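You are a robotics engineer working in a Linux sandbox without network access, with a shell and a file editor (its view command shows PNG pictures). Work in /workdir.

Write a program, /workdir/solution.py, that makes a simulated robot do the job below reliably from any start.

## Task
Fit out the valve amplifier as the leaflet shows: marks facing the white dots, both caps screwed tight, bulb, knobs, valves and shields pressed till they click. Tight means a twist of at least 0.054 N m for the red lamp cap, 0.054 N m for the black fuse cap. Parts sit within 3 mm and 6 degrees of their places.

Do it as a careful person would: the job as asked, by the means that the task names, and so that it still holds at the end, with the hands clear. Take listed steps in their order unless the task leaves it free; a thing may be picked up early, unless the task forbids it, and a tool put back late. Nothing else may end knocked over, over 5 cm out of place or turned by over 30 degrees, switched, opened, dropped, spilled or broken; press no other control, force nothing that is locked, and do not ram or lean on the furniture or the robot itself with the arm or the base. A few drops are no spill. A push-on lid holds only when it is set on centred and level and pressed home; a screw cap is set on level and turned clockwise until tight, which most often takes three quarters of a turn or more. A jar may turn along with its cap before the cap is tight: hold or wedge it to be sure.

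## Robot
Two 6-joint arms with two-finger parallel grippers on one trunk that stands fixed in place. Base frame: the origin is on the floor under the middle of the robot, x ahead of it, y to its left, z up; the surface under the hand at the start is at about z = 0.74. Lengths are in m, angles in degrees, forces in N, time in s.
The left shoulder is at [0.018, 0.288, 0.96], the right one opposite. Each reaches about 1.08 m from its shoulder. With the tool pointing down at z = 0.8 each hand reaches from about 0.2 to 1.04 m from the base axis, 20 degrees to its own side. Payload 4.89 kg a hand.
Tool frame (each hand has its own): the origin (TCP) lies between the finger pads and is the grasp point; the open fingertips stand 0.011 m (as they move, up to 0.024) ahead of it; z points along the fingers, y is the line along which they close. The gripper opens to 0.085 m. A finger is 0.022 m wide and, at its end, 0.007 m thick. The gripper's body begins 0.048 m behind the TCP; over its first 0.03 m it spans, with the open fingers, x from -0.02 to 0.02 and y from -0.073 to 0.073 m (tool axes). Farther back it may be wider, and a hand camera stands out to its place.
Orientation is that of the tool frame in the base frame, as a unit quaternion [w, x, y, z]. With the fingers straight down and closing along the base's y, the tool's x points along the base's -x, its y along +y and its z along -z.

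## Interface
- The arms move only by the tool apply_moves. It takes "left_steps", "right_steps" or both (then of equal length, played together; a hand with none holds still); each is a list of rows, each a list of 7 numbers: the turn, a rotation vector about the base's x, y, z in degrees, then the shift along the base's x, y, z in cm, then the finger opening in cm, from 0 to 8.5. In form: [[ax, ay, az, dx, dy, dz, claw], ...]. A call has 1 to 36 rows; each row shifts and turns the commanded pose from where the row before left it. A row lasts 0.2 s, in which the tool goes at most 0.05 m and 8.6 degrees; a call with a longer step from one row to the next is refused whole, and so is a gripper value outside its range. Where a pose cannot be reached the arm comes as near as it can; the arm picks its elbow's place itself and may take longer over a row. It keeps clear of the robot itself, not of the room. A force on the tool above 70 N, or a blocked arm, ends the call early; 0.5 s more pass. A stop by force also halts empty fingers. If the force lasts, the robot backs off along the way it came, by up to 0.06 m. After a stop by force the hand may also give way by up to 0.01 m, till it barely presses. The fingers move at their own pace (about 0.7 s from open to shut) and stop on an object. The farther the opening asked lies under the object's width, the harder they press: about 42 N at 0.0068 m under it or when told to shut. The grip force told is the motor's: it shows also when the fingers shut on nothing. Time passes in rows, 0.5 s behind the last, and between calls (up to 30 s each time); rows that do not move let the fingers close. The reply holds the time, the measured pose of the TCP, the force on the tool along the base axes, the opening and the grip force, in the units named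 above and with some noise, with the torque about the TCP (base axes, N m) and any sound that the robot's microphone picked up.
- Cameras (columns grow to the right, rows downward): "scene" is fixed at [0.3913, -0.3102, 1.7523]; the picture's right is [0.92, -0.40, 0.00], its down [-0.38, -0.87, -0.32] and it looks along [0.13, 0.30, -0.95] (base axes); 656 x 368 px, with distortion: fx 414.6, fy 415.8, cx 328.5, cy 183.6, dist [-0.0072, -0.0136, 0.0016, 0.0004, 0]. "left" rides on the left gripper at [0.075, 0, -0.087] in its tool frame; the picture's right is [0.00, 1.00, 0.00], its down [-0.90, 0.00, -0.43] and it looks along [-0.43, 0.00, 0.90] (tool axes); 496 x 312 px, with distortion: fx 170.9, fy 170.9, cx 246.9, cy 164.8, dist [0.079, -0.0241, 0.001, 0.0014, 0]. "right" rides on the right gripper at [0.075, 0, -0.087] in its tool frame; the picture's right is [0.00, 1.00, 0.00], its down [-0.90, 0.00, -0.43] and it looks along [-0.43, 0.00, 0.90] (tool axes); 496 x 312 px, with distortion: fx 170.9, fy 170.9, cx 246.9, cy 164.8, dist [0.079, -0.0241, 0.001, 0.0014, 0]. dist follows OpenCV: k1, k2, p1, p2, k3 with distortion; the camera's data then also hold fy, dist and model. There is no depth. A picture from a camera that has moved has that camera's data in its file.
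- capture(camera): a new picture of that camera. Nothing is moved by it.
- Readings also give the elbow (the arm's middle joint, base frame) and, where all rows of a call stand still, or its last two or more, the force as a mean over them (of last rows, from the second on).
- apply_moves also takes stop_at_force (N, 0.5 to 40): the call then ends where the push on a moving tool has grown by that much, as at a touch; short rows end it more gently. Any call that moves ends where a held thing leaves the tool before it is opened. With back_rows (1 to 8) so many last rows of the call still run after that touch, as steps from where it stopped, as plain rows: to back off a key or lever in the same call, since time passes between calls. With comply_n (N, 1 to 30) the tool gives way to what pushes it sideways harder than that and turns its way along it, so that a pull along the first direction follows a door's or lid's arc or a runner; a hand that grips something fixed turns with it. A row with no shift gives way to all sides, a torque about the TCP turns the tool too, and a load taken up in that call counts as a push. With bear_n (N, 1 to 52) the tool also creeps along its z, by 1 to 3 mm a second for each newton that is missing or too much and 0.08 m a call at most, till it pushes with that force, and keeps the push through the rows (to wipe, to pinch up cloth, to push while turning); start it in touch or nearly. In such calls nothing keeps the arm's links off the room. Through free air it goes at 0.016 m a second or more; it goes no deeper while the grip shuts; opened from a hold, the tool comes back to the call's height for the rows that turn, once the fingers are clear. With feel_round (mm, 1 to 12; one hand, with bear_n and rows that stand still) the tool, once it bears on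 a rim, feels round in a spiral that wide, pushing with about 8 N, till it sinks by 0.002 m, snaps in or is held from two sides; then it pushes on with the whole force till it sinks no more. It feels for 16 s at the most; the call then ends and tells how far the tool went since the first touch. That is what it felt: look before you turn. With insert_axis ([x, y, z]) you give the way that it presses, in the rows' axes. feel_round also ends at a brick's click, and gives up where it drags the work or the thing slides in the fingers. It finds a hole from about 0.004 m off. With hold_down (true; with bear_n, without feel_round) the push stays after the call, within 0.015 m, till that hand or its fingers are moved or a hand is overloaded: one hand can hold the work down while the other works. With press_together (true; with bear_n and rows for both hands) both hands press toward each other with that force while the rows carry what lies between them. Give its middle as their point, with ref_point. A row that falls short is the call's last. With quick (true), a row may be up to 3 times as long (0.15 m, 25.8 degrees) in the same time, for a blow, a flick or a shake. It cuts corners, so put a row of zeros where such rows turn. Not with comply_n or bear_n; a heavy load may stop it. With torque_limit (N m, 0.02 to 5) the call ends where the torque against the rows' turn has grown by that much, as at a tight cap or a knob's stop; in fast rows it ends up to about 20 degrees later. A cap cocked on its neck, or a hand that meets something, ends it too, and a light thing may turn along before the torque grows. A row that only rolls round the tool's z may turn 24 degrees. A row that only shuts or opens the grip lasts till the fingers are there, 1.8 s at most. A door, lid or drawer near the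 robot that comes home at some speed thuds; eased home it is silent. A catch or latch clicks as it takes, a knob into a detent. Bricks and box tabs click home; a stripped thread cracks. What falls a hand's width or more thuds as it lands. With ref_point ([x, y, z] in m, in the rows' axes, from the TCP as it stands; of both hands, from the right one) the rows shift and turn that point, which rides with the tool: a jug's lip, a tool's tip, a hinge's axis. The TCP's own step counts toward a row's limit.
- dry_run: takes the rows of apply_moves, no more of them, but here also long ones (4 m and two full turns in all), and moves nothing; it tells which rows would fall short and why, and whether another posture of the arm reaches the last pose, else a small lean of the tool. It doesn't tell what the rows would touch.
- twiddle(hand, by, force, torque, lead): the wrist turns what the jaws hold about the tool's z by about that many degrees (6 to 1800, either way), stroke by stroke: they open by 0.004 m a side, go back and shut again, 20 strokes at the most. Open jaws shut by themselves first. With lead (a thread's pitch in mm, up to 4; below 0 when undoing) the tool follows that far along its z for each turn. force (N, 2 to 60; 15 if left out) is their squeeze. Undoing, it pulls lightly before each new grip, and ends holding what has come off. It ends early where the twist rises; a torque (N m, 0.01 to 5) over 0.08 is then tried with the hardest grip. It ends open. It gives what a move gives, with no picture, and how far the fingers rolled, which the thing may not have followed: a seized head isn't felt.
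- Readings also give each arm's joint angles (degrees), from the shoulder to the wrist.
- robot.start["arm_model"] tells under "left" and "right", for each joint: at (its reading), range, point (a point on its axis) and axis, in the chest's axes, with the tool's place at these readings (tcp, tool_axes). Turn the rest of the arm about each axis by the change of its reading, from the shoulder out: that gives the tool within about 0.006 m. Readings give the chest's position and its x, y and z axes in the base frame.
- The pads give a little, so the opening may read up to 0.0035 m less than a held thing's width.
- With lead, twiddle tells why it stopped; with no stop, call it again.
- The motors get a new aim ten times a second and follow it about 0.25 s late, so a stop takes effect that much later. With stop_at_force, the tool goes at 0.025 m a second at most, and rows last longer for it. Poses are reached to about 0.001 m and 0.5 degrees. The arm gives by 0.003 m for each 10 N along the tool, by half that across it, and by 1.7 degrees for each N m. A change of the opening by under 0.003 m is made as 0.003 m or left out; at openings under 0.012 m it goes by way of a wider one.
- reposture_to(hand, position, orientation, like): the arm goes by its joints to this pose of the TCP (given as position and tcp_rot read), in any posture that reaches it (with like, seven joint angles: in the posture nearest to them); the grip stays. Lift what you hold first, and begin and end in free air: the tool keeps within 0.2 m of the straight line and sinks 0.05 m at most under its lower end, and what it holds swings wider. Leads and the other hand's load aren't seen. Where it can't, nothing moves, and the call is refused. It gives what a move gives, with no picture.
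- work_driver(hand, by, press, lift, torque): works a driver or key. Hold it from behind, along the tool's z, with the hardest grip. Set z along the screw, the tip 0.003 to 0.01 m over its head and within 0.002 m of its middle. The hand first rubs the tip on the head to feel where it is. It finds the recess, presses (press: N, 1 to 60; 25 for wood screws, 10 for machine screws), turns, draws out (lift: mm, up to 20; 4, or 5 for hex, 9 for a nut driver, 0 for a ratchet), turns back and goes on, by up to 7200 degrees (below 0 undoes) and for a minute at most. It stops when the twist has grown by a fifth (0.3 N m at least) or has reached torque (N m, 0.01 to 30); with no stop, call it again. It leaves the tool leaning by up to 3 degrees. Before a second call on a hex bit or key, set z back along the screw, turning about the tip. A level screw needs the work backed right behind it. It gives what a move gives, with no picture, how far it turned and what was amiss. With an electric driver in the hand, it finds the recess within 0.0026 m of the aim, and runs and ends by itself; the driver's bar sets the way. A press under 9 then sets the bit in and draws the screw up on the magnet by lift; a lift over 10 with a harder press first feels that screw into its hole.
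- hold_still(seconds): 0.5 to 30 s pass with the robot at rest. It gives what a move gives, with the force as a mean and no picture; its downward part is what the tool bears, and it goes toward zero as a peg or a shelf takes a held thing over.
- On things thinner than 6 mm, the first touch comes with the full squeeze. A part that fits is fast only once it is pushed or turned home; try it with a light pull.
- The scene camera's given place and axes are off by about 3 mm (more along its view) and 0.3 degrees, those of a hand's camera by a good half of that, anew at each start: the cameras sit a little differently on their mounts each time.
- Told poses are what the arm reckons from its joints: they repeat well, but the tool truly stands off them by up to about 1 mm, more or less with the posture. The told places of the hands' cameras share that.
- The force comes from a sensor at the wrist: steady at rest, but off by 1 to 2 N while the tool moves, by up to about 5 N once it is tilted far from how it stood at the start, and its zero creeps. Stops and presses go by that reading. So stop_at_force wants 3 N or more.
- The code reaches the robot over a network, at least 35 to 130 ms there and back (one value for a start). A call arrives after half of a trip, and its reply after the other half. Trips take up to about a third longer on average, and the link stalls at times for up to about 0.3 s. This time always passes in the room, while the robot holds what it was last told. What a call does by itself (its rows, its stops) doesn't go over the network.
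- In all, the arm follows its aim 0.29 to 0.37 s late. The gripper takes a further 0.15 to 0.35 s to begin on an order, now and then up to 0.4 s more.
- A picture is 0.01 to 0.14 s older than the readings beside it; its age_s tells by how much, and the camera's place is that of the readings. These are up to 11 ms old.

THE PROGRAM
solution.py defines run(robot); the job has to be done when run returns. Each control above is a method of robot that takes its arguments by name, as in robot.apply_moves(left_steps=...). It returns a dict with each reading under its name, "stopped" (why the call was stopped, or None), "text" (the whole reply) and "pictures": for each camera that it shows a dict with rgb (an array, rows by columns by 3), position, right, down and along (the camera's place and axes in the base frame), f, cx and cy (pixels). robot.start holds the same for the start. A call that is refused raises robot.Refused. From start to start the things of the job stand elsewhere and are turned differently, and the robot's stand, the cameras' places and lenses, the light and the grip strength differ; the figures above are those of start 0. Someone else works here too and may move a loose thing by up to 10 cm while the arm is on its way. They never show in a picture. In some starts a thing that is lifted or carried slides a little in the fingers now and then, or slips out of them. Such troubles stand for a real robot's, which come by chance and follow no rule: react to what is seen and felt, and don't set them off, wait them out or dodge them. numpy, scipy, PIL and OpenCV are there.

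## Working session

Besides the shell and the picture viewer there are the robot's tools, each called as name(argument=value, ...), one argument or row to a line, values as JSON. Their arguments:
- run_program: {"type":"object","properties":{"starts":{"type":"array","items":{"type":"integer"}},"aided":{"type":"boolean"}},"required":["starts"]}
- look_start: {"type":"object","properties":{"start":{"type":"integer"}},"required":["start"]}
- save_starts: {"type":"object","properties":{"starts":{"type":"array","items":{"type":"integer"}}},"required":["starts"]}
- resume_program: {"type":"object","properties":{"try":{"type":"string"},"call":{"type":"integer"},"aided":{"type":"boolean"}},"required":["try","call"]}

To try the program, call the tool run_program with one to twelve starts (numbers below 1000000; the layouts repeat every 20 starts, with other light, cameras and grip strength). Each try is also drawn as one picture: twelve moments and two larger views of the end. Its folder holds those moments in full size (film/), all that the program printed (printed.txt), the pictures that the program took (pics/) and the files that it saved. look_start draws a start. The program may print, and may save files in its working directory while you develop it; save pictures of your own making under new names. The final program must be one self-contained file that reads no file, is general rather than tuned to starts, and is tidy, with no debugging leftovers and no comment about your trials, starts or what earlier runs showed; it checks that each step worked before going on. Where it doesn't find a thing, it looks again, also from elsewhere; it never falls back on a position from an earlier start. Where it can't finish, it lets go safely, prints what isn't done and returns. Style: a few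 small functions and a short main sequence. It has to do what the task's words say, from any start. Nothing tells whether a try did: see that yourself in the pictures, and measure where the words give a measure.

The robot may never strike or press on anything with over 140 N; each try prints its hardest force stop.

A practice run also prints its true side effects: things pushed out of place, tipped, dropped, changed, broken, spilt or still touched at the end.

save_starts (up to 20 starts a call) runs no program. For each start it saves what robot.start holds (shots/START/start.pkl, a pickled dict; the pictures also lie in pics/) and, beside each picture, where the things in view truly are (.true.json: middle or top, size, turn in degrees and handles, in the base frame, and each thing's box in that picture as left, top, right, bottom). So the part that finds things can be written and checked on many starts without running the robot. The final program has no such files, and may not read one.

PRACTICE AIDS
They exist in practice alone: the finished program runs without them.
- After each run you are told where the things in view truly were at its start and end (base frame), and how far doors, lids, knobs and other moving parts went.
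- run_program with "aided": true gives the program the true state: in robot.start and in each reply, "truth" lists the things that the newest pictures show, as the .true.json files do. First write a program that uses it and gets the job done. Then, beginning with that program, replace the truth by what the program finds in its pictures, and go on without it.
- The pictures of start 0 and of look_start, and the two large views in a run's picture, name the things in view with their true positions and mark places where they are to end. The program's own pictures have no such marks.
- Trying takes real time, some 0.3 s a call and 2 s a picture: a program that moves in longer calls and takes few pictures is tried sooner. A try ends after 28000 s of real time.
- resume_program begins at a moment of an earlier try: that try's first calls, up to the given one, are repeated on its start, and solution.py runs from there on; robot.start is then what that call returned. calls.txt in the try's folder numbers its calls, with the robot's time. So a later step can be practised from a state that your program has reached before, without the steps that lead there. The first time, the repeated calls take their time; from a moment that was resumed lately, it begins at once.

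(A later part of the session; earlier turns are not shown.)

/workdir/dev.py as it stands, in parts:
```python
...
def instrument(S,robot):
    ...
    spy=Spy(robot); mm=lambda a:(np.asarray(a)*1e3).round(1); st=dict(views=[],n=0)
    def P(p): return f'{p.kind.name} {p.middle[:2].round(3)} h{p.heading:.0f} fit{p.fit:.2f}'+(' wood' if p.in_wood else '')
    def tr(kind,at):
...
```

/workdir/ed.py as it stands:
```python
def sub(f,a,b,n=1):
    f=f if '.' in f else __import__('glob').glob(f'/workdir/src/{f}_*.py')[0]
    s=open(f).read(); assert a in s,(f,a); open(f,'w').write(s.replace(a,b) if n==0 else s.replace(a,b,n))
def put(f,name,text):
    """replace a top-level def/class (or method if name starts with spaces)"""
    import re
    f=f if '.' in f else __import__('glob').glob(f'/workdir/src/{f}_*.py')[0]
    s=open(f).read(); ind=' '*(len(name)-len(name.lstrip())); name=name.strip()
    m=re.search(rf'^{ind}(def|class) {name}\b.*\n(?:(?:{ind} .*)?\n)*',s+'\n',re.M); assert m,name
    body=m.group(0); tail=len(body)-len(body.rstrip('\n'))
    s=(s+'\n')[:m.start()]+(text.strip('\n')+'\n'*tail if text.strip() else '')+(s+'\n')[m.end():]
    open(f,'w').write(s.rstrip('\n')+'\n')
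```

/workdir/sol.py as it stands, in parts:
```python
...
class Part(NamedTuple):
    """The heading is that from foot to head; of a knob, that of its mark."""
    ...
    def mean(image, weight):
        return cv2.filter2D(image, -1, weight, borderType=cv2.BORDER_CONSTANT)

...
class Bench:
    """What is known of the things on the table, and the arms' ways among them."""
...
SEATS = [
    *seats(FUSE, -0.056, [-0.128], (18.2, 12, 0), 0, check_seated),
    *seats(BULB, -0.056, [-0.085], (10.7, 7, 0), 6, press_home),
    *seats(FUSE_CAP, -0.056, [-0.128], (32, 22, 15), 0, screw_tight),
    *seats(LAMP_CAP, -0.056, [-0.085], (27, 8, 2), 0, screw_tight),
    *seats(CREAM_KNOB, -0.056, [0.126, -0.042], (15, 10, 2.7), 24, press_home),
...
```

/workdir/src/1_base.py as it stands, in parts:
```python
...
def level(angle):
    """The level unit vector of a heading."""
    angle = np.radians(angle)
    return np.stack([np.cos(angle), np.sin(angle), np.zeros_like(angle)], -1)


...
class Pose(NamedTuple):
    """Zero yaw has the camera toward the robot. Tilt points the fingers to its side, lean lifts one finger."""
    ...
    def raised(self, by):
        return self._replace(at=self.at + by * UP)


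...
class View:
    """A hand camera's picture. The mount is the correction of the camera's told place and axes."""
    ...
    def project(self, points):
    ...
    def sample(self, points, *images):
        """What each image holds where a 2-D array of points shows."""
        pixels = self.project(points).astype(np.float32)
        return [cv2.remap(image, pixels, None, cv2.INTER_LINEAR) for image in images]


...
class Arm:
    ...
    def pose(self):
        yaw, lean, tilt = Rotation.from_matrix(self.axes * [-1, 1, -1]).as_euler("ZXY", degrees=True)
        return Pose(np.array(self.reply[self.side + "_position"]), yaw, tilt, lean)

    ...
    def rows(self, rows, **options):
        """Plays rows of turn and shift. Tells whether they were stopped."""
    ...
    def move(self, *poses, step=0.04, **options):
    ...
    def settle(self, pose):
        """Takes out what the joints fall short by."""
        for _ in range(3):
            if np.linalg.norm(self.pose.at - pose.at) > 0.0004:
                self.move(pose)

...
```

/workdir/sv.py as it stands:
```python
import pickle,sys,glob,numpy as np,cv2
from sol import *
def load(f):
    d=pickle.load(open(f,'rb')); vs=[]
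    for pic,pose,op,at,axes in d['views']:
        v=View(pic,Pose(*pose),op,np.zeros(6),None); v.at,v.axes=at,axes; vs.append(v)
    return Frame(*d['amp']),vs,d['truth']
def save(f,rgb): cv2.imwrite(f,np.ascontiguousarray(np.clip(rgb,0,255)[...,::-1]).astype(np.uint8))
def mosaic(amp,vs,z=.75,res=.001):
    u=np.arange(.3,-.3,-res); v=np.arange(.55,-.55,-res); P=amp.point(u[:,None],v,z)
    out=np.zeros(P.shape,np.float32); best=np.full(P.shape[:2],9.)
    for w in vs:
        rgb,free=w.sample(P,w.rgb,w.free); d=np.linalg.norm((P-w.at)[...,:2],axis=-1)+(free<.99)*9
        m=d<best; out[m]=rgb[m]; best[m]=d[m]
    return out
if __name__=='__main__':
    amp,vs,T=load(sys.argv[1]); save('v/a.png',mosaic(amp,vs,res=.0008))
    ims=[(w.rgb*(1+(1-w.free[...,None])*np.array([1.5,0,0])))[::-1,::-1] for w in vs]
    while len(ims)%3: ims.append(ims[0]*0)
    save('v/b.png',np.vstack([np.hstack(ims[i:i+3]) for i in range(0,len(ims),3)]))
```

```bash
cd /workdir && cat > ins.py <<'E'
from sv import *
K={k.kind.name:k.kind for k in SEATS}
def lv(f):
    d=pickle.load(open(f,'rb')); pic,pose,op,at,axes=d['view']
    v=View(pic,Pose(*pose),op,np.zeros(6),None); v.at,v.axes=at,axes; d['v']=v
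    d['parts']=[Part(K[p[0]],*p[1:]) for p in d.get('parts',[])]; return d
def crop(v,p,res=.0004,m=.012):
    a=np.arange(-p.kind.length/2-m,p.kind.length/2+m,res); c=np.arange(-p.kind.radius-.006,p.kind.radius+.006,res)
    P=p.middle+a[None,:,None]*level(p.heading)+c[:,None,None]*level(p.heading+90)
    im=cv2.remap(v.rgb,v.project(P).astype(np.float32),None,cv2.INTER_CUBIC); return (im*110/np.median(im[[0,1,-2,-1]])).clip(0,255)
def sheet(ims,cols,f='v/a.png'):
    h,w=max(i.shape[0] for i in ims),max(i.shape[1] for i in ims)
    ims=[np.pad(i,((0,h+2-i.shape[0]),(0,w+2-i.shape[1]),(0,0))) for i in ims]
    while len(ims)%cols: ims.append(ims[0]*0)
    save(f,np.vstack([np.hstack(ims[i:i+cols]) for i in range(0,len(ims),cols)]))
if __name__=='__main__':
    ims=[]
    for f in sorted(glob.glob(sys.argv[1]+'/insp*.pkl')):
        d=lv(f)
        for p in d['parts']:
            if p.kind.name in sys.argv[2].split(','):
                im=np.ascontiguousarray(crop(d['v'],p)); cv2.putText(im,f.split('start')[1].replace('/insp_',':')[:-4]+f' h{p.heading:.0f}',(2,10),0,.35,(255,255,0),1); ims.append(im)
    sheet(ims[:int(sys.argv[4]) if len(sys.argv)>4 else 99],int(sys.argv[3]))
E
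python3 ins.py 'runs/013*' 'small valve' 8 96
```

```text
(no output)
```

View /workdir/v/a.png

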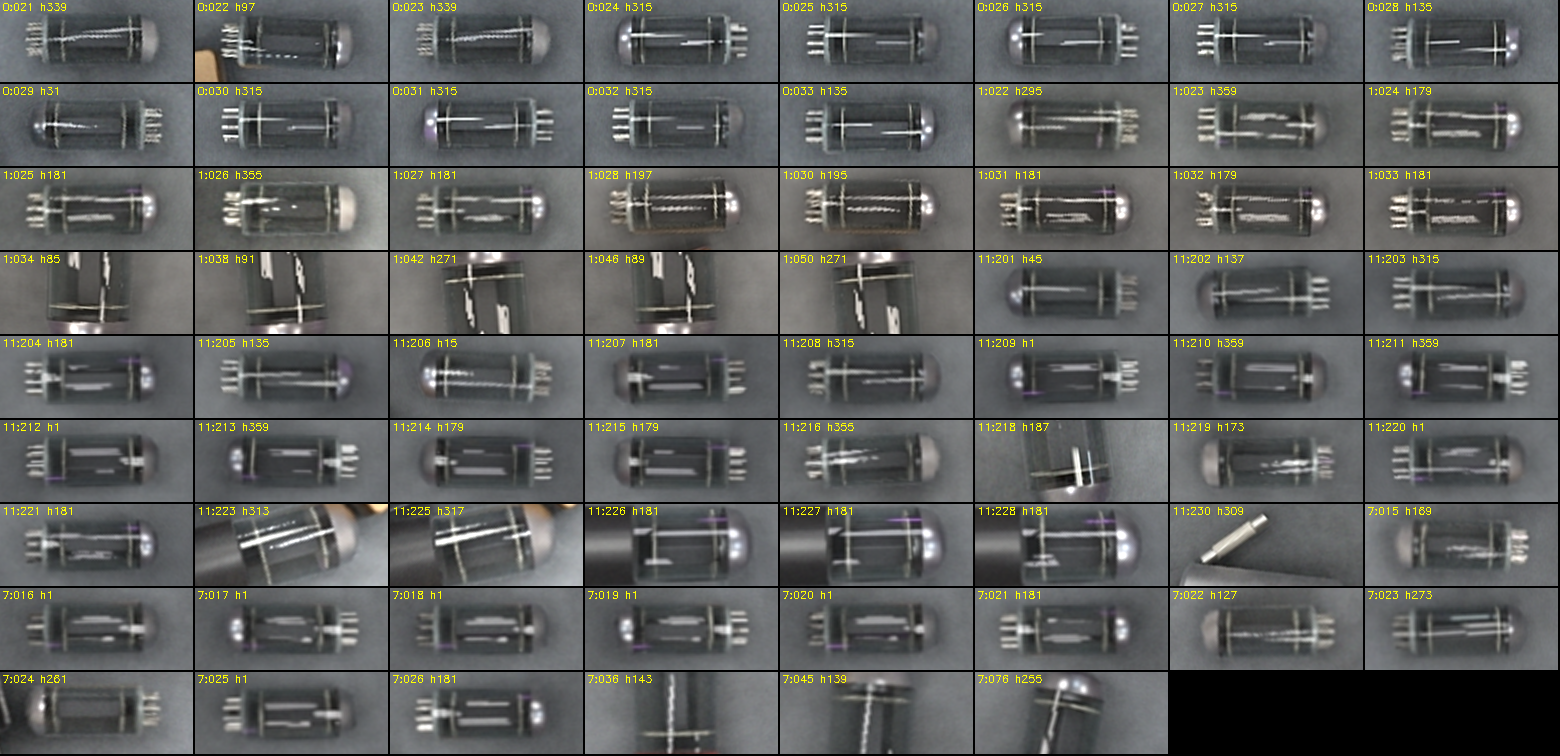

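```bash
cd /workdir && cat runs/013*/log.txt | grep '^  #' | sed -E 's/.* w [0-9.]+ [0-9.]+ //; s/[0-9]+(\.[0-9]+)?/N/g' | grep -v '^  #' | sort | uniq -c | sort -rn | cut -c1-260 | head -30; grep -B3 'arm was stopped' runs/013*/log.txt | cut -c1-250; python3 ins.py 'runs/013*' 'shield,fuse cap,bulb' 8 88
```

```text
   4677 
    223 rowN FSTOP
     44 heard: snap
     40 left hand out of reach, approached as far as the arm can: row N (row N: joint N at its end (N is at the shoulder); short by N m and N degrees)
     13 right hand out of reach, approached as far as the arm can: row N (row N: the arm would meet the other arm; short by N m and N degrees)
      8 the right tool went since the first touch: [N, N, -N]
      8 the left tool went since the first touch: [-N, N, -N]
      6 fingers rolled: N | strokes: N | stopped: the twist at the wrist rose to the torque asked for
      6 fingers rolled: N | strokes: N
      5 the right tool went since the first touch: [N, -N, -N]
      5 the left tool went since the first touch: [-N, N, -N] | rowN SANK
      5 rowN the held thing left the tool
      4 the right tool went since the first touch: [N, N, N]
      4 the right tool went since the first touch: [N, -N, -N] | rowN SANK
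      3 the right tool went since the first touch: [N, N, -N] | rowN SANK
      3 the right tool went since the first touch: [-N, N, -N]
      3 the left tool went since the first touch: [N, N, -N] | rowN SANK
      3 the left tool went since the first touch: [N, N, -N]
      3 the left tool went since the first touch: [N, -N, -N] | rowN SANK
      3 the left tool went since the first touch: [N, -N, -N]
      2 the right tool went since the first touch: [-N, N, -N] | heard: pop
      2 the left tool went since the first touch: [N, N, -N] | heard: snap | rowN SANK
      2 the left tool went since the first touch: [N, -N, -N] | heard: snap | rowN SANK
      1 the right tool went since the first touch: [N, -N, N]
      1 the right tool went since the first touch: [-N, N, N]
      1 the right tool went since the first touch: [-N, N, -N] | rowN SANK
      1 the right tool went since the first touch: [-N, N, -N] | heard: snap | rowN SANK
      1 the right tool went since the first touch: [-N, -N, -N] | rowN SANK
      1 the right tool went since the first touch: [-N, -N, -N] | heard: snap | rowN SANK
      1 the right tool went since the first touch: [-N, -N, -N]
runs/013_start1/log.txt-FAILED bulb
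runs/013_start1/log.txt-FIT 2 fuse cap call 242 t 557.7
runs/013_start1/log.txt-  #243 R 16  t 558.8 [0.7324, -0.1175, 0.8451] F [-0.7, 0.6, -0.4] w 0.0041 0.0 row3 the held thing left the tool
runs/013_start1/log.txt:SAYS fuse cap: the arm was stopped on its way call 243
--
runs/013_start11/log.txt-HELD bulb 10.3 [ 9.9 -0.  36.2]
runs/013_start11/log.txt-  #366 R 21  t 924.6 [0.7906, -0.2589, 0.8575] F [0.2, -2.2, -0.6] w 0.0027 0.1 heard: thud | row6 the held thing left the tool
runs/013_start11/log.txt-SET bulb r in7.0
runs/013_start11/log.txt:SAYS bulb: the arm was stopped on its way call 366
```

View /workdir/v/a.png

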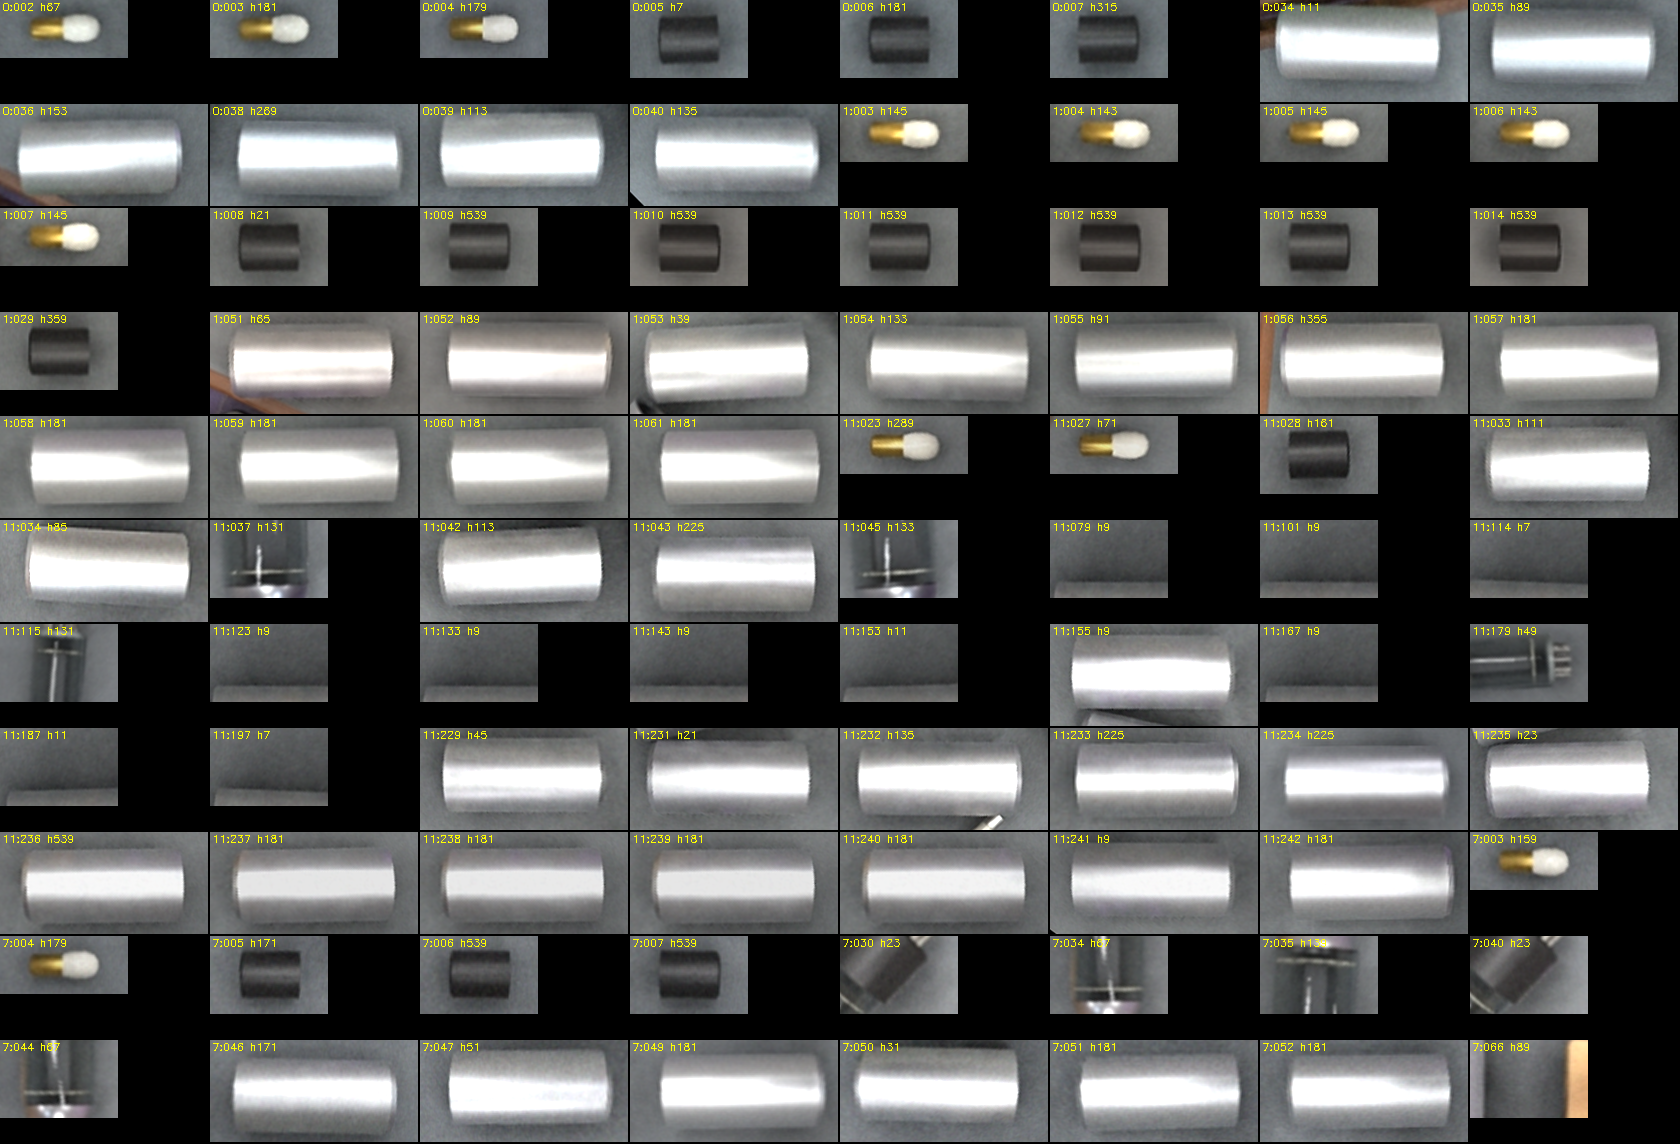

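```bash
cd /workdir && f=runs/013_start1/log.txt; grep -A9 -m1 'PICK.*bulb' $f | cut -c1-200; echo; grep -B9 -m1 'fuse cap is not in the fingers' $f | cut -c1-200; echo; grep -B9 -m1 'bulb is not in the fingers' runs/013_start0/log.txt | cut -c1-200; echo;  grep -B9 -m1 'valve is not in the fingers' runs/013_start7/log.txt | head -0; grep -B9 -m1 'power valve is not in the fingers' runs/013_start7/log.txt | cut -c1-200; grep 'left the tool' runs/013*/log.txt | cut -c1-200; grep 'out of reach' runs/013*/log.txt | sed -E 's/F \[.*approached as far as the arm can//' | awk 'NR%4==1' | cut -c1-220
```

```text
PICK right bulb [ 0.729 -0.116] h145 fit0.93 yaw325 tilt14 open25.0
  #85 R 16  t 189.4 [0.7345, -0.1182, 0.8138] F [-0.9, 1.2, 0.1] w 0.0248 0.2 
  #86 R 1  t 190.3 [0.7343, -0.1175, 0.8139] F [-0.4, 1.4, 0.2] w 0.0248 0.0 
  #87 R 1  t 191.3 [0.7343, -0.1177, 0.8138] F [-0.8, 1.6, 0.2] w 0.0248 0.0 
  #88 R 9 {'stop_at_force': 6} t 193.8 [0.7344, -0.1174, 0.7715] F [-0.1, 1.2, -0.2] w 0.0248 0.1 
  #89 R 1  t 194.8 [0.7352, -0.118, 0.7698] F [-0.3, 0.8, 0.5] w 0.0248 0.0 
  #90 R 1  t 195.7 [0.7339, -0.1176, 0.7677] F [-0.7, 0.6, 0.3] w 0.0248 0.0 
  #91 R 1  t 196.6 [0.7357, -0.118, 0.7694] F [-0.3, 1.5, -0.5] w 0.0248 0.1 
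  #92 R 2  t 198.2 [0.7365, -0.1184, 0.7729] F [0.9, 0.2, 6.5] w 0.0 14.3 
SAYS bulb: the bulb is not in the fingers call 92

  #274 L 31  t 631.8 [0.5969, -0.2851, 0.9834] F [-0.4, -1.0, 0.8] w 0.0324 0.1 left hand out of reach, approached as far as the arm can: row 2 (row 2: joint 3 at its end (1 is at the shoulder); short
  #275 L 30  t 632.7 [0.5959, -0.2855, 0.9797] F [-0.1, -1.1, 0.9] w 0.0324 0.1 left hand out of reach, approached as far as the arm can: row 1 (row 1: joint 3 at its end (1 is at the shoulder); short
  #276 L 30  t 633.7 [0.5943, -0.2853, 0.9765] F [0.2, -1.1, 0.6] w 0.0324 0.1 left hand out of reach, approached as far as the arm can: row 1 (row 1: joint 3 at its end (1 is at the shoulder); short 
  #277 L 36 {'stop_at_force': 6} t 634.8 [0.5929, -0.2851, 0.9716] F [-0.2, -1.3, 0.7] w 0.0324 0.1 left hand out of reach, approached as far as the arm can: row 2 (row 2: joint 3 at its end (1 is at 
  #278 L 8 {'stop_at_force': 6} t 636.3 [0.5911, -0.286, 0.9635] F [-0.2, -1.2, 1.2] w 0.0324 0.0 left hand out of reach, approached as far as the arm can: row 2 (row 2: joint 3 at its end (1 is at th
  #279 L 28  t 637.2 [0.5898, -0.2857, 0.9595] F [-0.3, -1.0, 1.1] w 0.0324 0.0 left hand out of reach, approached as far as the arm can: row 1 (row 1: joint 3 at its end (1 is at the shoulder); short
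  #280 L 27  t 638.1 [0.5883, -0.2855, 0.9551] F [-0.1, -1.4, 0.8] w 0.0324 0.0 left hand out of reach, approached as far as the arm can: row 1 (row 1: joint 3 at its end (1 is at the shoulder); short
  #281 L 27  t 639.1 [0.5875, -0.2846, 0.9511] F [-0.3, -1.0, 0.6] w 0.0324 0.1 left hand out of reach, approached as far as the arm can: row 1 (row 1: joint 3 at its end (1 is at the shoulder); short
  #282 L 2  t 640.6 [0.5875, -0.2845, 0.9511] F [-0.3, -1.2, 0.6] w 0.0124 0.1 
SAYS fuse cap: the fuse cap is not in the fingers call 282

  #98 R 24  t 211.1 [0.4676, 0.1008, 0.8117] F [0.5, -0.3, -1.4] w 0.025 0.1 
  #99 R 1  t 211.9 [0.4666, 0.1012, 0.8106] F [0.3, -0.6, -1.2] w 0.025 0.1 
  #100 R 1  t 212.8 [0.4675, 0.1009, 0.8115] F [0.2, -0.5, -1.1] w 0.025 0.1 
  #101 R 1  t 213.7 [0.4668, 0.1013, 0.8107] F [0.4, -0.7, -1.0] w 0.025 0.0 
  #102 R 9 {'stop_at_force': 6} t 216.1 [0.4669, 0.1018, 0.7705] F [-0.1, -0.2, -0.9] w 0.025 0.0 
  #103 R 1  t 217.0 [0.4675, 0.1003, 0.7661] F [0.1, 0.4, -1.0] w 0.025 0.1 
  #104 R 1  t 217.8 [0.467, 0.1018, 0.7663] F [0.0, 0.2, -0.7] w 0.025 0.0 
  #105 R 1  t 218.6 [0.467, 0.1017, 0.7663] F [0.3, 0.1, -0.9] w 0.025 0.1 
  #106 R 2  t 220.5 [0.4673, 0.1014, 0.7658] F [-0.3, -0.3, -1.0] w 0.0039 0.0 
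SAYS bulb: the bulb is not in the fingers call 106

  #1160 R 30  t 2744.9 [0.4357, 0.2686, 0.8505] F [-0.1, -1.2, 1.6] w 0.0455 0.1 right hand out of reach, approached as far as the arm can: row 24 (row 24: the arm would meet the other arm; short by 0
  #1161 R 5  t 2745.8 [0.4357, 0.2686, 0.8503] F [-0.2, -1.2, 1.4] w 0.0455 0.1 right hand out of reach, approached as far as the arm can: row 1 (row 1: the arm would meet the other arm; short by 0.00
  #1162 R 5  t 2746.7 [0.4357, 0.2686, 0.8504] F [0.0, -1.2, 1.6] w 0.0455 0.1 right hand out of reach, approached as far as the arm can: row 1 (row 1: the arm would meet the other arm; short by 0.009
  #1163 R 5  t 2747.6 [0.4357, 0.2686, 0.8504] F [0.1, -1.3, 1.5] w 0.0455 0.1 right hand out of reach, approached as far as the arm can: row 1 (row 1: the arm would meet the other arm; short by 0.009
  #1164 R 17 {'stop_at_force': 6} t 2748.5 [0.4357, 0.2686, 0.8504] F [-0.1, -1.3, 1.5] w 0.0455 0.0 right hand out of reach, approached as far as the arm can: row 1 (row 1: the arm would meet the oth
  #1165 R 5  t 2749.4 [0.4357, 0.2686, 0.8504] F [0.0, -1.2, 1.7] w 0.0455 0.0 right hand out of reach, approached as far as the arm can: row 1 (row 1: the arm would meet the other arm; short by 0.017
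  #1166 R 5  t 2750.3 [0.4357, 0.2686, 0.8504] F [-0.1, -1.1, 1.7] w 0.0455 0.0 right hand out of reach, approached as far as the arm can: row 1 (row 1: the arm would meet the other arm; short by 0.01
  #1167 R 5  t 2751.2 [0.4357, 0.2686, 0.8504] F [0.0, -1.1, 1.5] w 0.0455 0.2 right hand out of reach, approached as far as the arm can: row 1 (row 1: the arm would meet the other arm; short by 0.017
  #1168 R 2  t 2752.9 [0.4357, 0.2686, 0.8504] F [-0.2, -1.2, 1.4] w 0.0216 0.0 
SAYS power valve: the power valve is not in the fingers call 1168
runs/013_start1/log.txt:  #94 R 4  t 200.9 [0.7345, -0.1178, 0.7914] F [-1.2, 0.9, 0.3] w 0.0041 0.1 row4 the held thing left the tool
runs/013_start1/log.txt:  #133 R 4  t 292.9 [0.7361, -0.116, 0.7928] F [-1.0, 0.7, -1.1] w 0.0041 0.2 row4 the held thing left the tool
runs/013_start1/log.txt:  #172 R 4  t 382.7 [0.7348, -0.1153, 0.7934] F [0.0, 1.3, -1.1] w 0.0041 0.1 row4 the held thing left the tool
runs/013_start1/log.txt:  #207 R 4  t 469.9 [0.7346, -0.1159, 0.7929] F [-0.8, 1.0, -0.9] w 0.0041 0.0 row4 the held thing left the tool
runs/013_start1/log.txt:  #243 R 16  t 558.8 [0.7324, -0.1175, 0.8451] F [-0.7, 0.6, -0.4] w 0.0041 0.0 row3 the held thing left the tool
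runs/013_start11/log.txt:  #366 R 21  t 924.6 [0.7906, -0.2589, 0.8575] F [0.2, -2.2, -0.6] w 0.0027 0.1 heard: thud | row6 the held thing left the tool
runs/013_start1/log.txt:  #272 L 36  t 629.7 [0.5996, -0.2844, 0.9905] : row 12 (row 12: joint 3 at its end (1 is at the shoulder); short by 0.002 m and 4.0 degrees)
runs/013_start1/log.txt:  #276 L 30  t 633.7 [0.5943, -0.2853, 0.9765] : row 1 (row 1: joint 3 at its end (1 is at the shoulder); short by 0.003 m and 4.0 degrees)
runs/013_start1/log.txt:  #280 L 27  t 638.1 [0.5883, -0.2855, 0.9551] : row 1 (row 1: joint 3 at its end (1 is at the shoulder); short by 0.004 m and 4.0 degrees)
runs/013_start1/log.txt:  #288 L 18  t 647.4 [0.5835, -0.2806, 0.9845] : row 1 (row 1: joint 3 at its end (1 is at the shoulder); short by 0.007 m and 0.0 degrees)
runs/013_start1/log.txt:  #319 L 30  t 732.9 [0.5936, -0.2857, 0.979] : row 1 (row 1: joint 3 at its end (1 is at the shoulder); short by 0.003 m and 3.0 degrees)
runs/013_start1/log.txt:  #323 L 28  t 737.1 [0.5892, -0.286, 0.9589] : row 1 (row 1: joint 3 at its end (1 is at the shoulder); short by 0.004 m and 4.0 degrees)
runs/013_start1/log.txt:  #330 L 18  t 746.1 [0.5834, -0.2816, 0.9732] : row 1 (row 1: joint 3 at its end (1 is at the shoulder); short by 0.017 m and 0.0 degrees)
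runs/013_start1/log.txt:  #362 L 31  t 831.3 [0.5949, -0.2854, 0.9832] : row 2 (row 2: joint 3 at its end (1 is at the shoulder); short by 0.006 m and 7.0 degrees)
runs/013_start1/log.txt:  #366 L 8 {'stop_at_force': 6} t 835.6 [0.5897, -0.2859, 0.9626] : row 2 (row 2: joint 3 at its end (1 is at the shoulder); short by 0.003 m and 2.0 degrees)
runs/013_start1/log.txt:  #371 L 30  t 841.3 [0.5841, -0.2826, 0.9601] : row 1 (row 1: joint 3 at its end (1 is at the shoulder); short by 0.011 m and 0.0 degrees)
runs/013_start1/log.txt:  #387 R 13  t 871.6 [0.5311, -0.3266, 0.8874] : row 1 (row 1: the arm would meet the other arm; short by 0.012 m and 7.0 degrees)
runs/013_start1/log.txt:  #393 L 4  t 890.3 [0.5813, -0.279, 0.9868] : row 2 (row 2: joint 3 at its end (1 is at the shoulder); short by 0.008 m and 0.0 degrees)
runs/013_start7/log.txt:  #1163 R 5  t 2747.6 [0.4357, 0.2686, 0.8504] : row 1 (row 1: the arm would meet the other arm; short by 0.009 m and 6.0 degrees)
runs/013_start7/log.txt:  #1167 R 5  t 2751.2 [0.4357, 0.2686, 0.8504] : row 1 (row 1: the arm would meet the other arm; short by 0.017 m and 6.0 degrees)
```

```bash
cd /workdir
cat > solution.py <<'E'
import sys; sys.path.insert(0,'/workdir')
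import numpy as np, sol as S, dev
def run(robot):
    r=dev.Spy(robot); L=open('exp.txt','w',buffering=1)
    b=S.Bench(r); rng=np.random.default_rng(0)
    a=b.arms[1]; b.arms[0].move(S.Pose(np.array([.25,.85,1.05])))
    e=lambda p:((a.pose.at-p.at)*1e3).round(1)
    for i in range(16):
        p=S.Pose(np.array([.5,-.15,.93])+rng.uniform(-1,1,3)*[.08,.12,.02],rng.uniform(-30,30),[0,-45][i//4%2])
        a.move(p.raised(.04)); a.move(p,step=.005); o=[e(p)]
        mode=i%4
        for k in range(5):
            d=p.at-a.pose.at
            if mode==0: a.rows(np.zeros((2,6)))
            if mode==1: a.move(p)
            if mode==2: a.rows([[0,0,0,*d]])
            if mode==3: a.rows([[0,0,0,*(.5*d)],np.zeros(6)])
            o.append(e(p))
        print(['still','full','shift','half'][mode],p.tilt,*o,np.round(np.subtract(a.pose[1:],p[1:]),2),file=L)
    print(robot.dry_run(right_steps=[[0,0,0,2,0,0,8]]),file=L)
    x=robot.dry_run(right_steps=[[0,0,0,20,0,0,8],[0,0,0,60,0,0,8]]); print(x,file=L)
    print(robot.start['arm_model']['left'],file=L)
E
```

```text
(no output)
```

run_program(
  starts=[0],
  aided=true,
)

```text
start 0: the program ran to its end; ended at 147 s after 115 calls; force stops 0; side effects: none; picture: runs/014_start0/film.png
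truly, at the start (base frame, m): mains fuse middle [0.547, -0.242, 0.761], turned -92.0 degrees; small valve middle [0.788, 0.139, 0.75], turned -149.0 degrees; valve shield middle [0.475, -0.303, 0.755], turned 75.0 degrees; small valve middle [0.708, 0.316, 0.75], turned 100.0 degrees; valve shield middle [0.686, -0.191, 0.755], turned 36.0 degrees; small valve middle [0.789, 0.214, 0.75], turned -21.0 degrees; valve shield middle [0.617, -0.321, 0.755], turned 116.0 degrees; power valve middle [0.507, 0.294, 0.755], turned -26.0 degrees; power valve middle [0.44, 0.018, 0.756], turned 106.0 degrees; rectifier valve middle [0.494, 0.195, 0.756], turned -141.0 degrees; cream amplifier knob middle [0.447, -0.078, 0.749], turned -25.0 degrees; black amplifier knob middle [0.646, 0.338, 0.749], turned -120.0 degrees; black amplifier knob middle [0.437, -0.235, 0.749], turned 157.0 degrees; black amplifier knob middle [0.44, 0.243, 0.749], turned 11.0 degrees; cream amplifier knob middle [0.502, -0.129, 0.749], turned -63.0 degrees; pilot bulb middle [0.567, -0.186, 0.745], turned 166.0 degrees
truly, at the end (base frame, m): mains fuse middle [0.547, -0.242, 0.761], turned -92.0 degrees; small valve middle [0.788, 0.139, 0.75], turned -149.0 degrees; valve shield middle [0.475, -0.303, 0.755], turned 75.0 degrees; small valve middle [0.708, 0.316, 0.75], turned 100.0 degrees; valve shield middle [0.686, -0.191, 0.755], turned 36.0 degrees; small valve middle [0.789, 0.214, 0.75], turned -21.0 degrees; valve shield middle [0.617, -0.321, 0.755], turned 116.0 degrees; power valve middle [0.507, 0.294, 0.755], turned -26.0 degrees; power valve middle [0.44, 0.018, 0.756], turned 106.0 degrees; rectifier valve middle [0.494, 0.195, 0.756], turned -141.0 degrees; cream amplifier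 knob middle [0.447, -0.078, 0.749], turned -25.0 degrees; black amplifier knob middle [0.646, 0.338, 0.749], turned -120.0 degrees; black amplifier knob middle [0.437, -0.235, 0.749], turned 157.0 degrees; black amplifier knob middle [0.44, 0.243, 0.749], turned 11.0 degrees; cream amplifier knob middle [0.502, -0.129, 0.749], turned -63.0 degrees; pilot bulb middle [0.567, -0.186, 0.745], turned 166.0 degrees
```

```bash
cd /workdir && cat runs/014_start0/exp.txt | cut -c1-1500; sed -n '/#27[0-2] /p' runs/013_start1/log.txt | cut -c1-200;  grep -B8 '#272 ' runs/013_start1/log.txt | grep -v '^  #'
```

```text
still 0 [ 0.6 -0.3  0.8] [ 0.5 -0.3  0.8] [ 0.5 -0.3  0.8] [ 0.5 -0.3  0.8] [ 0.5 -0.3  0.8] [ 0.5 -0.3  0.8] [-0.06  0.09  0.33]
full 0 [ 0.4 -0.1 -0.8] [ 0.1 -0.1  0.2] [-0.1  0.   0.3] [-0.1  0.   0.2] [-0.   0.1 -0.8] [ 0.1 -0.2  0.4] [ 0.13 -0.13  0.1 ]
shift 0 [0.1 0.3 0.4] [ 0.1  0.1 -0.6] [-0.5 -0.7  0.3] [0.  0.3 0.4] [-0.1  0.2 -0.6] [0.1 0.1 0.3] [0.18 0.   0.  ]
half 0 [-0.1  0.   0. ] [-0.2  0.2  0.1] [-0.2 -0.1 -0.6] [-0.2 -0.1 -0.6] [-0.1 -0.1  0.2] [-0.1 -0.1  0.1] [-0.13 -0.44 -0.51]
still -45 [-0.2  0.1 -0.7] [-0.2  0.1 -0.7] [-0.3  0.1 -0.7] [-0.3  0.1 -0.7] [-0.2  0.1 -0.7] [-0.2  0.1 -0.7] [ 0.12  0.03 -0.12]
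full -45 [-0.3 -0.  -0.2] [-0.2 -0.3 -0.3] [ 0.7  0.5 -0.1] [ 0.1 -0.4  0.9] [-0.9 -0.  -0.2] [ 0.7  0.5 -0.5] [ 0.5   0.07 -0.26]
shift -45 [ 0.  -0.3  0.7] [ 0.4  0.7 -0.3] [-0.8  0.1 -0.1] [ 0.2 -0.1 -0.4] [ 0.3 -0.3  0.7] [ 0.1 -0.2 -0.3] [ 0.2   0.31 -0.04]
half -45 [-0.4  0.3 -0.2] [-0.3  0.3 -0.1] [-0.3  0.3 -0.1] [-0.3  0.3 -0.1] [-0.3  0.3 -0.1] [-0.3  0.3 -0.1] [ 0.09 -0.22  0.01]
still 0 [ 0.3 -0.5 -0.9] [ 0.4 -0.5 -0.8] [ 0.4 -0.5 -0.8] [ 0.4 -0.5 -0.8] [ 0.4 -0.5 -0.8] [ 0.4 -0.5 -0.8] [-0.09  0.24  0.09]
full 0 [ 0.5 -0.3 -0.2] [-0.4  0.  -0.3] [ 0.4 -0.1  0. ] [-0.4  0.3  0. ] [ 0.6 -0.1  0.1] [-0.2  0.4 -0.1] [-0.07  0.12  0.11]
shift 0 [1.1 0.8 1. ] [-0.3 -0.1 -0.7] [-0.2 -0.  -0.6] [ 0.8 -0.5  0.5] [-0.4 -0.   0.6] [-0.3 -0.1 -0.4] [ 0.08 -0.05 -0.57]
half 0 [-0.1  0.1  0.9] [ 0.1  0.3 -0.1] [ 0.1  0.3 -0.1] [ 0.1  0.2 -0.1] [ 0.1  0.2 -0.1] [-0.4 -0.8  0.1] [-0.05 -0.37  0.32]
still -45 [-0.1 -0.1 -0.4] [-0.  -0.  -0.2] [-0.  -0.  -0.2] [-0.  -0.  -0.2] [-0.  -0.  -0.2] [-0.  -0.  -0.2] [ 0.03  0.24 -0.16]
full -45 [-0.3  0.3 -0.3] [-0.   0.3  0.9] [-0.   0.3 -0.4] [-0.   0.3 -0.3] [ 0.6 -1.1 -0.2] [-0.4  0.2 -0.3] [ 0.32 -0.04  0.09]
shift -45 [ 0.  -0.7  0.2] [0.3 0.3 0.1] [ 0.3  0.3 -0. ] [ 0.  -0.6 -0.7] [-0.5  0.9  0.1] [ 0.1 -0.8  0.3] [-0.17 -0.22 -0.  ]
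half -45 [ 0.8 -0.1 -0.1] [ 0.7 -0.2 -0.1] [ 0.7 -0.2 -0.1] [-0.5  0.2 -0. ] [-0.5  0.2 -0. ] [ 0.6 -0.1 -0. ] [-0.01  0.02  0.24]
{'stopped': None, 'text': 'every row is in reach', 'every row is in reach': '', 'truth': [{'name': 'mains fuse', 'centre': [0.547, -0.242, 0.761], 'size': [0.006, 0.006, 0.032], 'yaw': -92.0, 'tilt': 0, 'foot_top_z': [0.745, 0.777]}, {'name': 'small valve', 'centre': [0.788, 0.139, 0.75], 'size': [0.021, 0.021, 0.053], 'yaw': -149.0, 'tilt': 90, 'foot_top_z': [0.74, 0.761]}, {'name': 'valve shield', 'centre': [0.475, -0.303, 0.755], 'size': [0.029, 0.029, 0.059], 'yaw': 75.0, 'tilt': 90, 'foot_top_z': [0.74, 0.769]}, {'name': 'small valve', 'centre': [0.708, 0.316, 0.75], 'size': [0.021, 0.021, 0.053], 'yaw': 100.0, 'tilt': 90, 'foot_top_z': [0.74, 0.761]}, {'name': 'valve shield', 'centre': [0.686, -0.191, 0.755], 'size': [0.029, 0.029, 0.059], 'yaw': 36.0, 'tilt': 90, 'foot_top_z': [0.74, 0.769]}, {'name': 'small valve', 'centre': [0.789, 0.214, 0.75], 'size': [0.021, 0.021, 0.053], 'yaw': -21.0, 'tilt': 90, 'foot_top_z': [0.74, 0.761]}, {'name': 'valve shield', 'centre': [0.617, -0.321, 0.755], 'size': [0.029, 0.029, 0.059], 'yaw': 116.0, 'tilt': 90, 'foot_top_z': [0.74, 0.769]}, {'name': 'power valve', 'centre': [0.507, 0.294, 0.755], 'size': [0.032, 0.032, 0.081], 'yaw': -26.0, 'tilt': 92, 'foot_top_z': [0.735, 0.776]}, {'name': 'power valve', 'centre': [0.44, 0.018, 0.756], 'size': [0.032, 0.032, 0.081], 'yaw': 106.0, 'tilt': 92, 'foot_top_z': [0.732, 0.779]}, {'name': 'rectifier valve', 'centre': [0.494, 0.195, 0.756], 'size': [0.033, 0.033, 0.093], 'yaw': -141.0, 'til
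{'stopped': None, 'text': 'right hand would fall short: row 2 (row 2: joint 3 at its end (1 is at the shoulder); short by 0.177 m and 0.0 degrees; no clear posture reaches the last pose from here)', 'right hand would fall short': 'row 2 (row 2: joint 3 at its end (1 is at the shoulder); short by 0.177 m and 0.0 degrees; no clear posture reaches the last pose from here)', 'truth': [{'name': 'mains fuse', 'centre': [0.547, -0.242, 0.761], 'size': [0.006, 0.006, 0.032], 'yaw': -92.0, 'tilt': 0, 'foot_top_z': [0.745, 0.777]}, {'name': 'small valve', 'centre': [0.788, 0.139, 0.75], 'size': [0.021, 0.021, 0.053], 'yaw': -149.0, 'tilt': 90, 'foot_top_z': [0.74, 0.761]}, {'name': 'valve shield', 'centre': [0.475, -0.303, 0.755], 'size': [0.029, 0.029, 0.059], 'yaw': 75.0, 'tilt': 90, 'foot_top_z': [0.74, 0.769]}, {'name': 'small valve', 'centre': [0.708, 0.316, 0.75], 'size': [0.021, 0.021, 0.053], 'yaw': 100.0, 'tilt': 90, 'foot_top_z': [0.74, 0.761]}, {'name': 'valve shield', 'centre': [0.686, -0.191, 0.755], 'size': [0.029, 0.029, 0.059], 'yaw': 36.0, 'tilt': 90, 'foot_top_z': [0.74, 0.769]}, {'name': 'small valve', 'centre': [0.789, 0.214, 0.75], 'size': [0.021, 0.021, 0.053], 'yaw': -21.0, 'tilt': 90, 'foot_top_z': [0.74, 0.761]}, {'name': 'valve shield', 'centre': [0.617, -0.321, 0.755], 'size': [0.029, 0.029, 0.059], 'yaw': 116.0, 'tilt': 90, 'foot_top_z': [0.74, 0.769]}, {'name': 'power valve', 'centre': [0.507, 0.294, 0.755], 'size': [0.032, 0.032, 0.081], 'yaw': -26.0, 'til
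{'at': [17.59, 10.43, 0.0, 96.36, 106.92, 90.03, 17.62], 'range': [[-170.0, 170.0], [-95.0, 112.0], [0.0, 0.0], [2.0, 164.0], [-66.0, 273.0], [-170.0, 170.0], [-175.0, 175.0]], 'point': [[0.06, 0.42, 0.0], [0.0183, 0.2885, 0.0], [0.0183, 0.2885, 0.0], [0.1312, 0.3901, 0.418], [0.4889, 0.2766, 0.3048], [0.4506, 0.1556, 0.3048], [0.5461, 0.1253, 0.205]], 'axis': [[0.0, 0.0, -1.0], [0.3023, 0.9532, 0.0], [0.0, 0.0, 0.0], [0.3023, 0.9532, 0.0], [-0.3023, -0.9532, 0.0], [0.9532, -0.3023, 0.0024], [-0.0024, 0.0002, 1.0]], 'slides': [False, False, False, False, False, False, False], 'tcp': [0.5465, 0.1253, 0.063], 'tool_axes': [[-1.0, -0.0005, -0.0024], [-0.0005, 1.0, -0.0002], [0.0024, -0.0002, -1.0]]}
  #270 L 30  t 623.7 [0.6026, -0.2749, 0.8219] F [-0.2, -1.1, 0.5] w 0.0853 0.1 
  #271 pic left
  #272 L 36  t 629.7 [0.5996, -0.2844, 0.9905] F [0.4, -1.2, 0.0] w 0.0324 0.1 left hand out of reach, approached as far as the arm can: row 12 (row 12: joint 3 at its end (1 is at the shoulder); shor
INSPECT 9 fuse cap [ 0.602 -0.35 ] h180 fit0.88 -> fuse cap [ 0.602 -0.35 ] h539 fit0.89
INSPECT 10 fuse cap [ 0.602 -0.35 ] h539 fit0.89 -> fuse cap [ 0.602 -0.351] h539 fit0.87
PICK left fuse cap [ 0.602 -0.351] h539 fit0.87 yaw539 tilt45 open33.0
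```

```bash
cd /workdir && cat > c1.py <<'E'
from ins import *
flip='0:024 0:026 0:029 0:031 1:022 11:201 11:202 11:206 11:207 11:209 11:211 11:213 11:214 11:215 11:219 7:015 7:017 7:019 7:022 7:024'.split()
junk='1:034 1:038 1:042 1:046 1:050 11:218 11:223 11:225 11:226 11:227 11:228 11:230 7:036 7:045 7:076'.split()
def feats(v,p):
    out=[]
    for end in (-1,1):
        P=p.middle+end*np.linspace(.018,.026,17)[None,:,None]*level(p.heading)+np.linspace(-.008,.008,33)[:,None,None]*level(p.heading+90)
        rgb,=v.sample(P,np.log(v.rgb+12))
        mag=(rgb@np.float32([1,-2,1]))[6:-6].mean()
        g=rgb.mean(-1).mean(1); rip=np.abs(g[4:-4]-(g[:-8]+g[8:])/2).mean()
        P=p.middle+end*np.linspace(.014,.018,9)[None,:,None]*level(p.heading)+np.linspace(-.009,.009,33)[:,None,None]*level(p.heading+90)
        sh=np.median(v.sample(P,np.log(v.rgb+12))[0].mean(-1))
        out.append([mag,rip,sh])
    return np.subtract(out[1],out[0])
F=[]
for f in sorted(glob.glob('runs/013*/insp*.pkl')):
    d=lv(f); n=f.split('start')[1].replace('/insp_',':')[:-4]
    for p in d['parts']:
        if p.kind is SMALL and n not in junk:
            F.append(feats(d['v'],p)*(-1 if n in flip else 1)); print(n,F[-1].round(3),end='; ')
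F=np.array(F); print(); print(F.mean(0),F.std(0),F.min(0),F.max(0))
w=np.linalg.solve(np.cov(F.T),F.mean(0)); print(w/w[0], (F@w).min(),(F@w).mean(),(F@w).std())
E
python3 c1.py
```

```text
0:021 [ 0.038 -0.112 -0.043]; 0:022 [ 0.059 -0.148  0.11 ]; 0:023 [ 0.035 -0.063 -0.004]; 0:024 [ 0.048 -0.181 -0.061]; 0:025 [ 0.046 -0.338  0.087]; 0:026 [ 0.046 -0.215 -0.077]; 0:027 [ 0.058 -0.305  0.111]; 0:028 [ 0.09  -0.104 -0.071]; 0:029 [ 0.037 -0.062 -0.039]; 0:030 [ 0.049 -0.301  0.11 ]; 0:031 [ 0.119 -0.21  -0.077]; 0:032 [ 0.046 -0.339  0.123]; 0:033 [ 0.068 -0.211 -0.063]; 1:022 [ 0.051 -0.06  -0.077]; 1:023 [ 0.04  -0.227  0.014]; 1:024 [ 0.06  -0.105  0.11 ]; 1:025 [ 0.071 -0.165  0.122]; 1:026 [ 0.038 -0.144  0.179]; 1:027 [ 0.07  -0.109  0.102]; 1:028 [ 0.068 -0.089 -0.146]; 1:030 [ 0.066 -0.137 -0.16 ]; 1:031 [ 0.068 -0.13  -0.015]; 1:032 [ 0.063 -0.084  0.039]; 1:033 [ 0.058 -0.195  0.006]; 11:201 [ 0.058 -0.032  0.075]; 11:202 [ 0.031 -0.236 -0.203]; 11:203 [ 0.063 -0.257  0.219]; 11:204 [ 0.063 -0.099 -0.01 ]; 11:205 [ 0.136 -0.133  0.064]; 11:206 [0.046 0.12  0.002]; 11:207 [ 0.027 -0.102 -0.033]; 11:208 [ 0.063 -0.178  0.191]; 11:209 [ 0.066 -0.022 -0.126]; 11:210 [ 0.039 -0.083  0.094]; 11:211 [ 0.067 -0.096 -0.093]; 11:212 [ 0.04  -0.143  0.06 ]; 11:213 [ 0.064 -0.126  0.001]; 11:214 [ 0.03  -0.132 -0.011]; 11:215 [ 0.015 -0.138  0.003]; 11:216 [ 0.029 -0.208 -0.061]; 11:219 [ 0.009 -0.086 -0.184]; 11:220 [ 0.039 -0.208  0.196]; 11:221 [ 0.059 -0.153 -0.068]; 7:015 [ 0.021 -0.127  0.115]; 7:016 [ 0.037 -0.124  0.094]; 7:017 [ 0.052 -0.145 -0.145]; 7:018 [ 0.042 -0.083  0.12 ]; 7:019 [ 0.046 -0.13  -0.155]; 7:020 [ 0.039 -0.119  0.104]; 7:021 [ 0.05  -0.131 -0.077]; 7:022 [ 0.042 -0.16  -0.14 ]; 7:023 [ 0.05  -0.086  0.229]; 7:024 [ 0.029 -0.088 -0.187]; 7:025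 [ 0.03  -0.162  0.211]; 7:026 [ 0.053 -0.078 -0.026]; 
[ 0.05133731 -0.14153117  0.00985195] [0.02153005 0.07885877 0.11367568] [ 0.00891789 -0.3393347  -0.20257998] [0.13575085 0.11961232 0.22869062]
[ 1.         -0.20921345 -0.02674005] 2.1930825261511355 8.556194306748703 2.898383410519264
```

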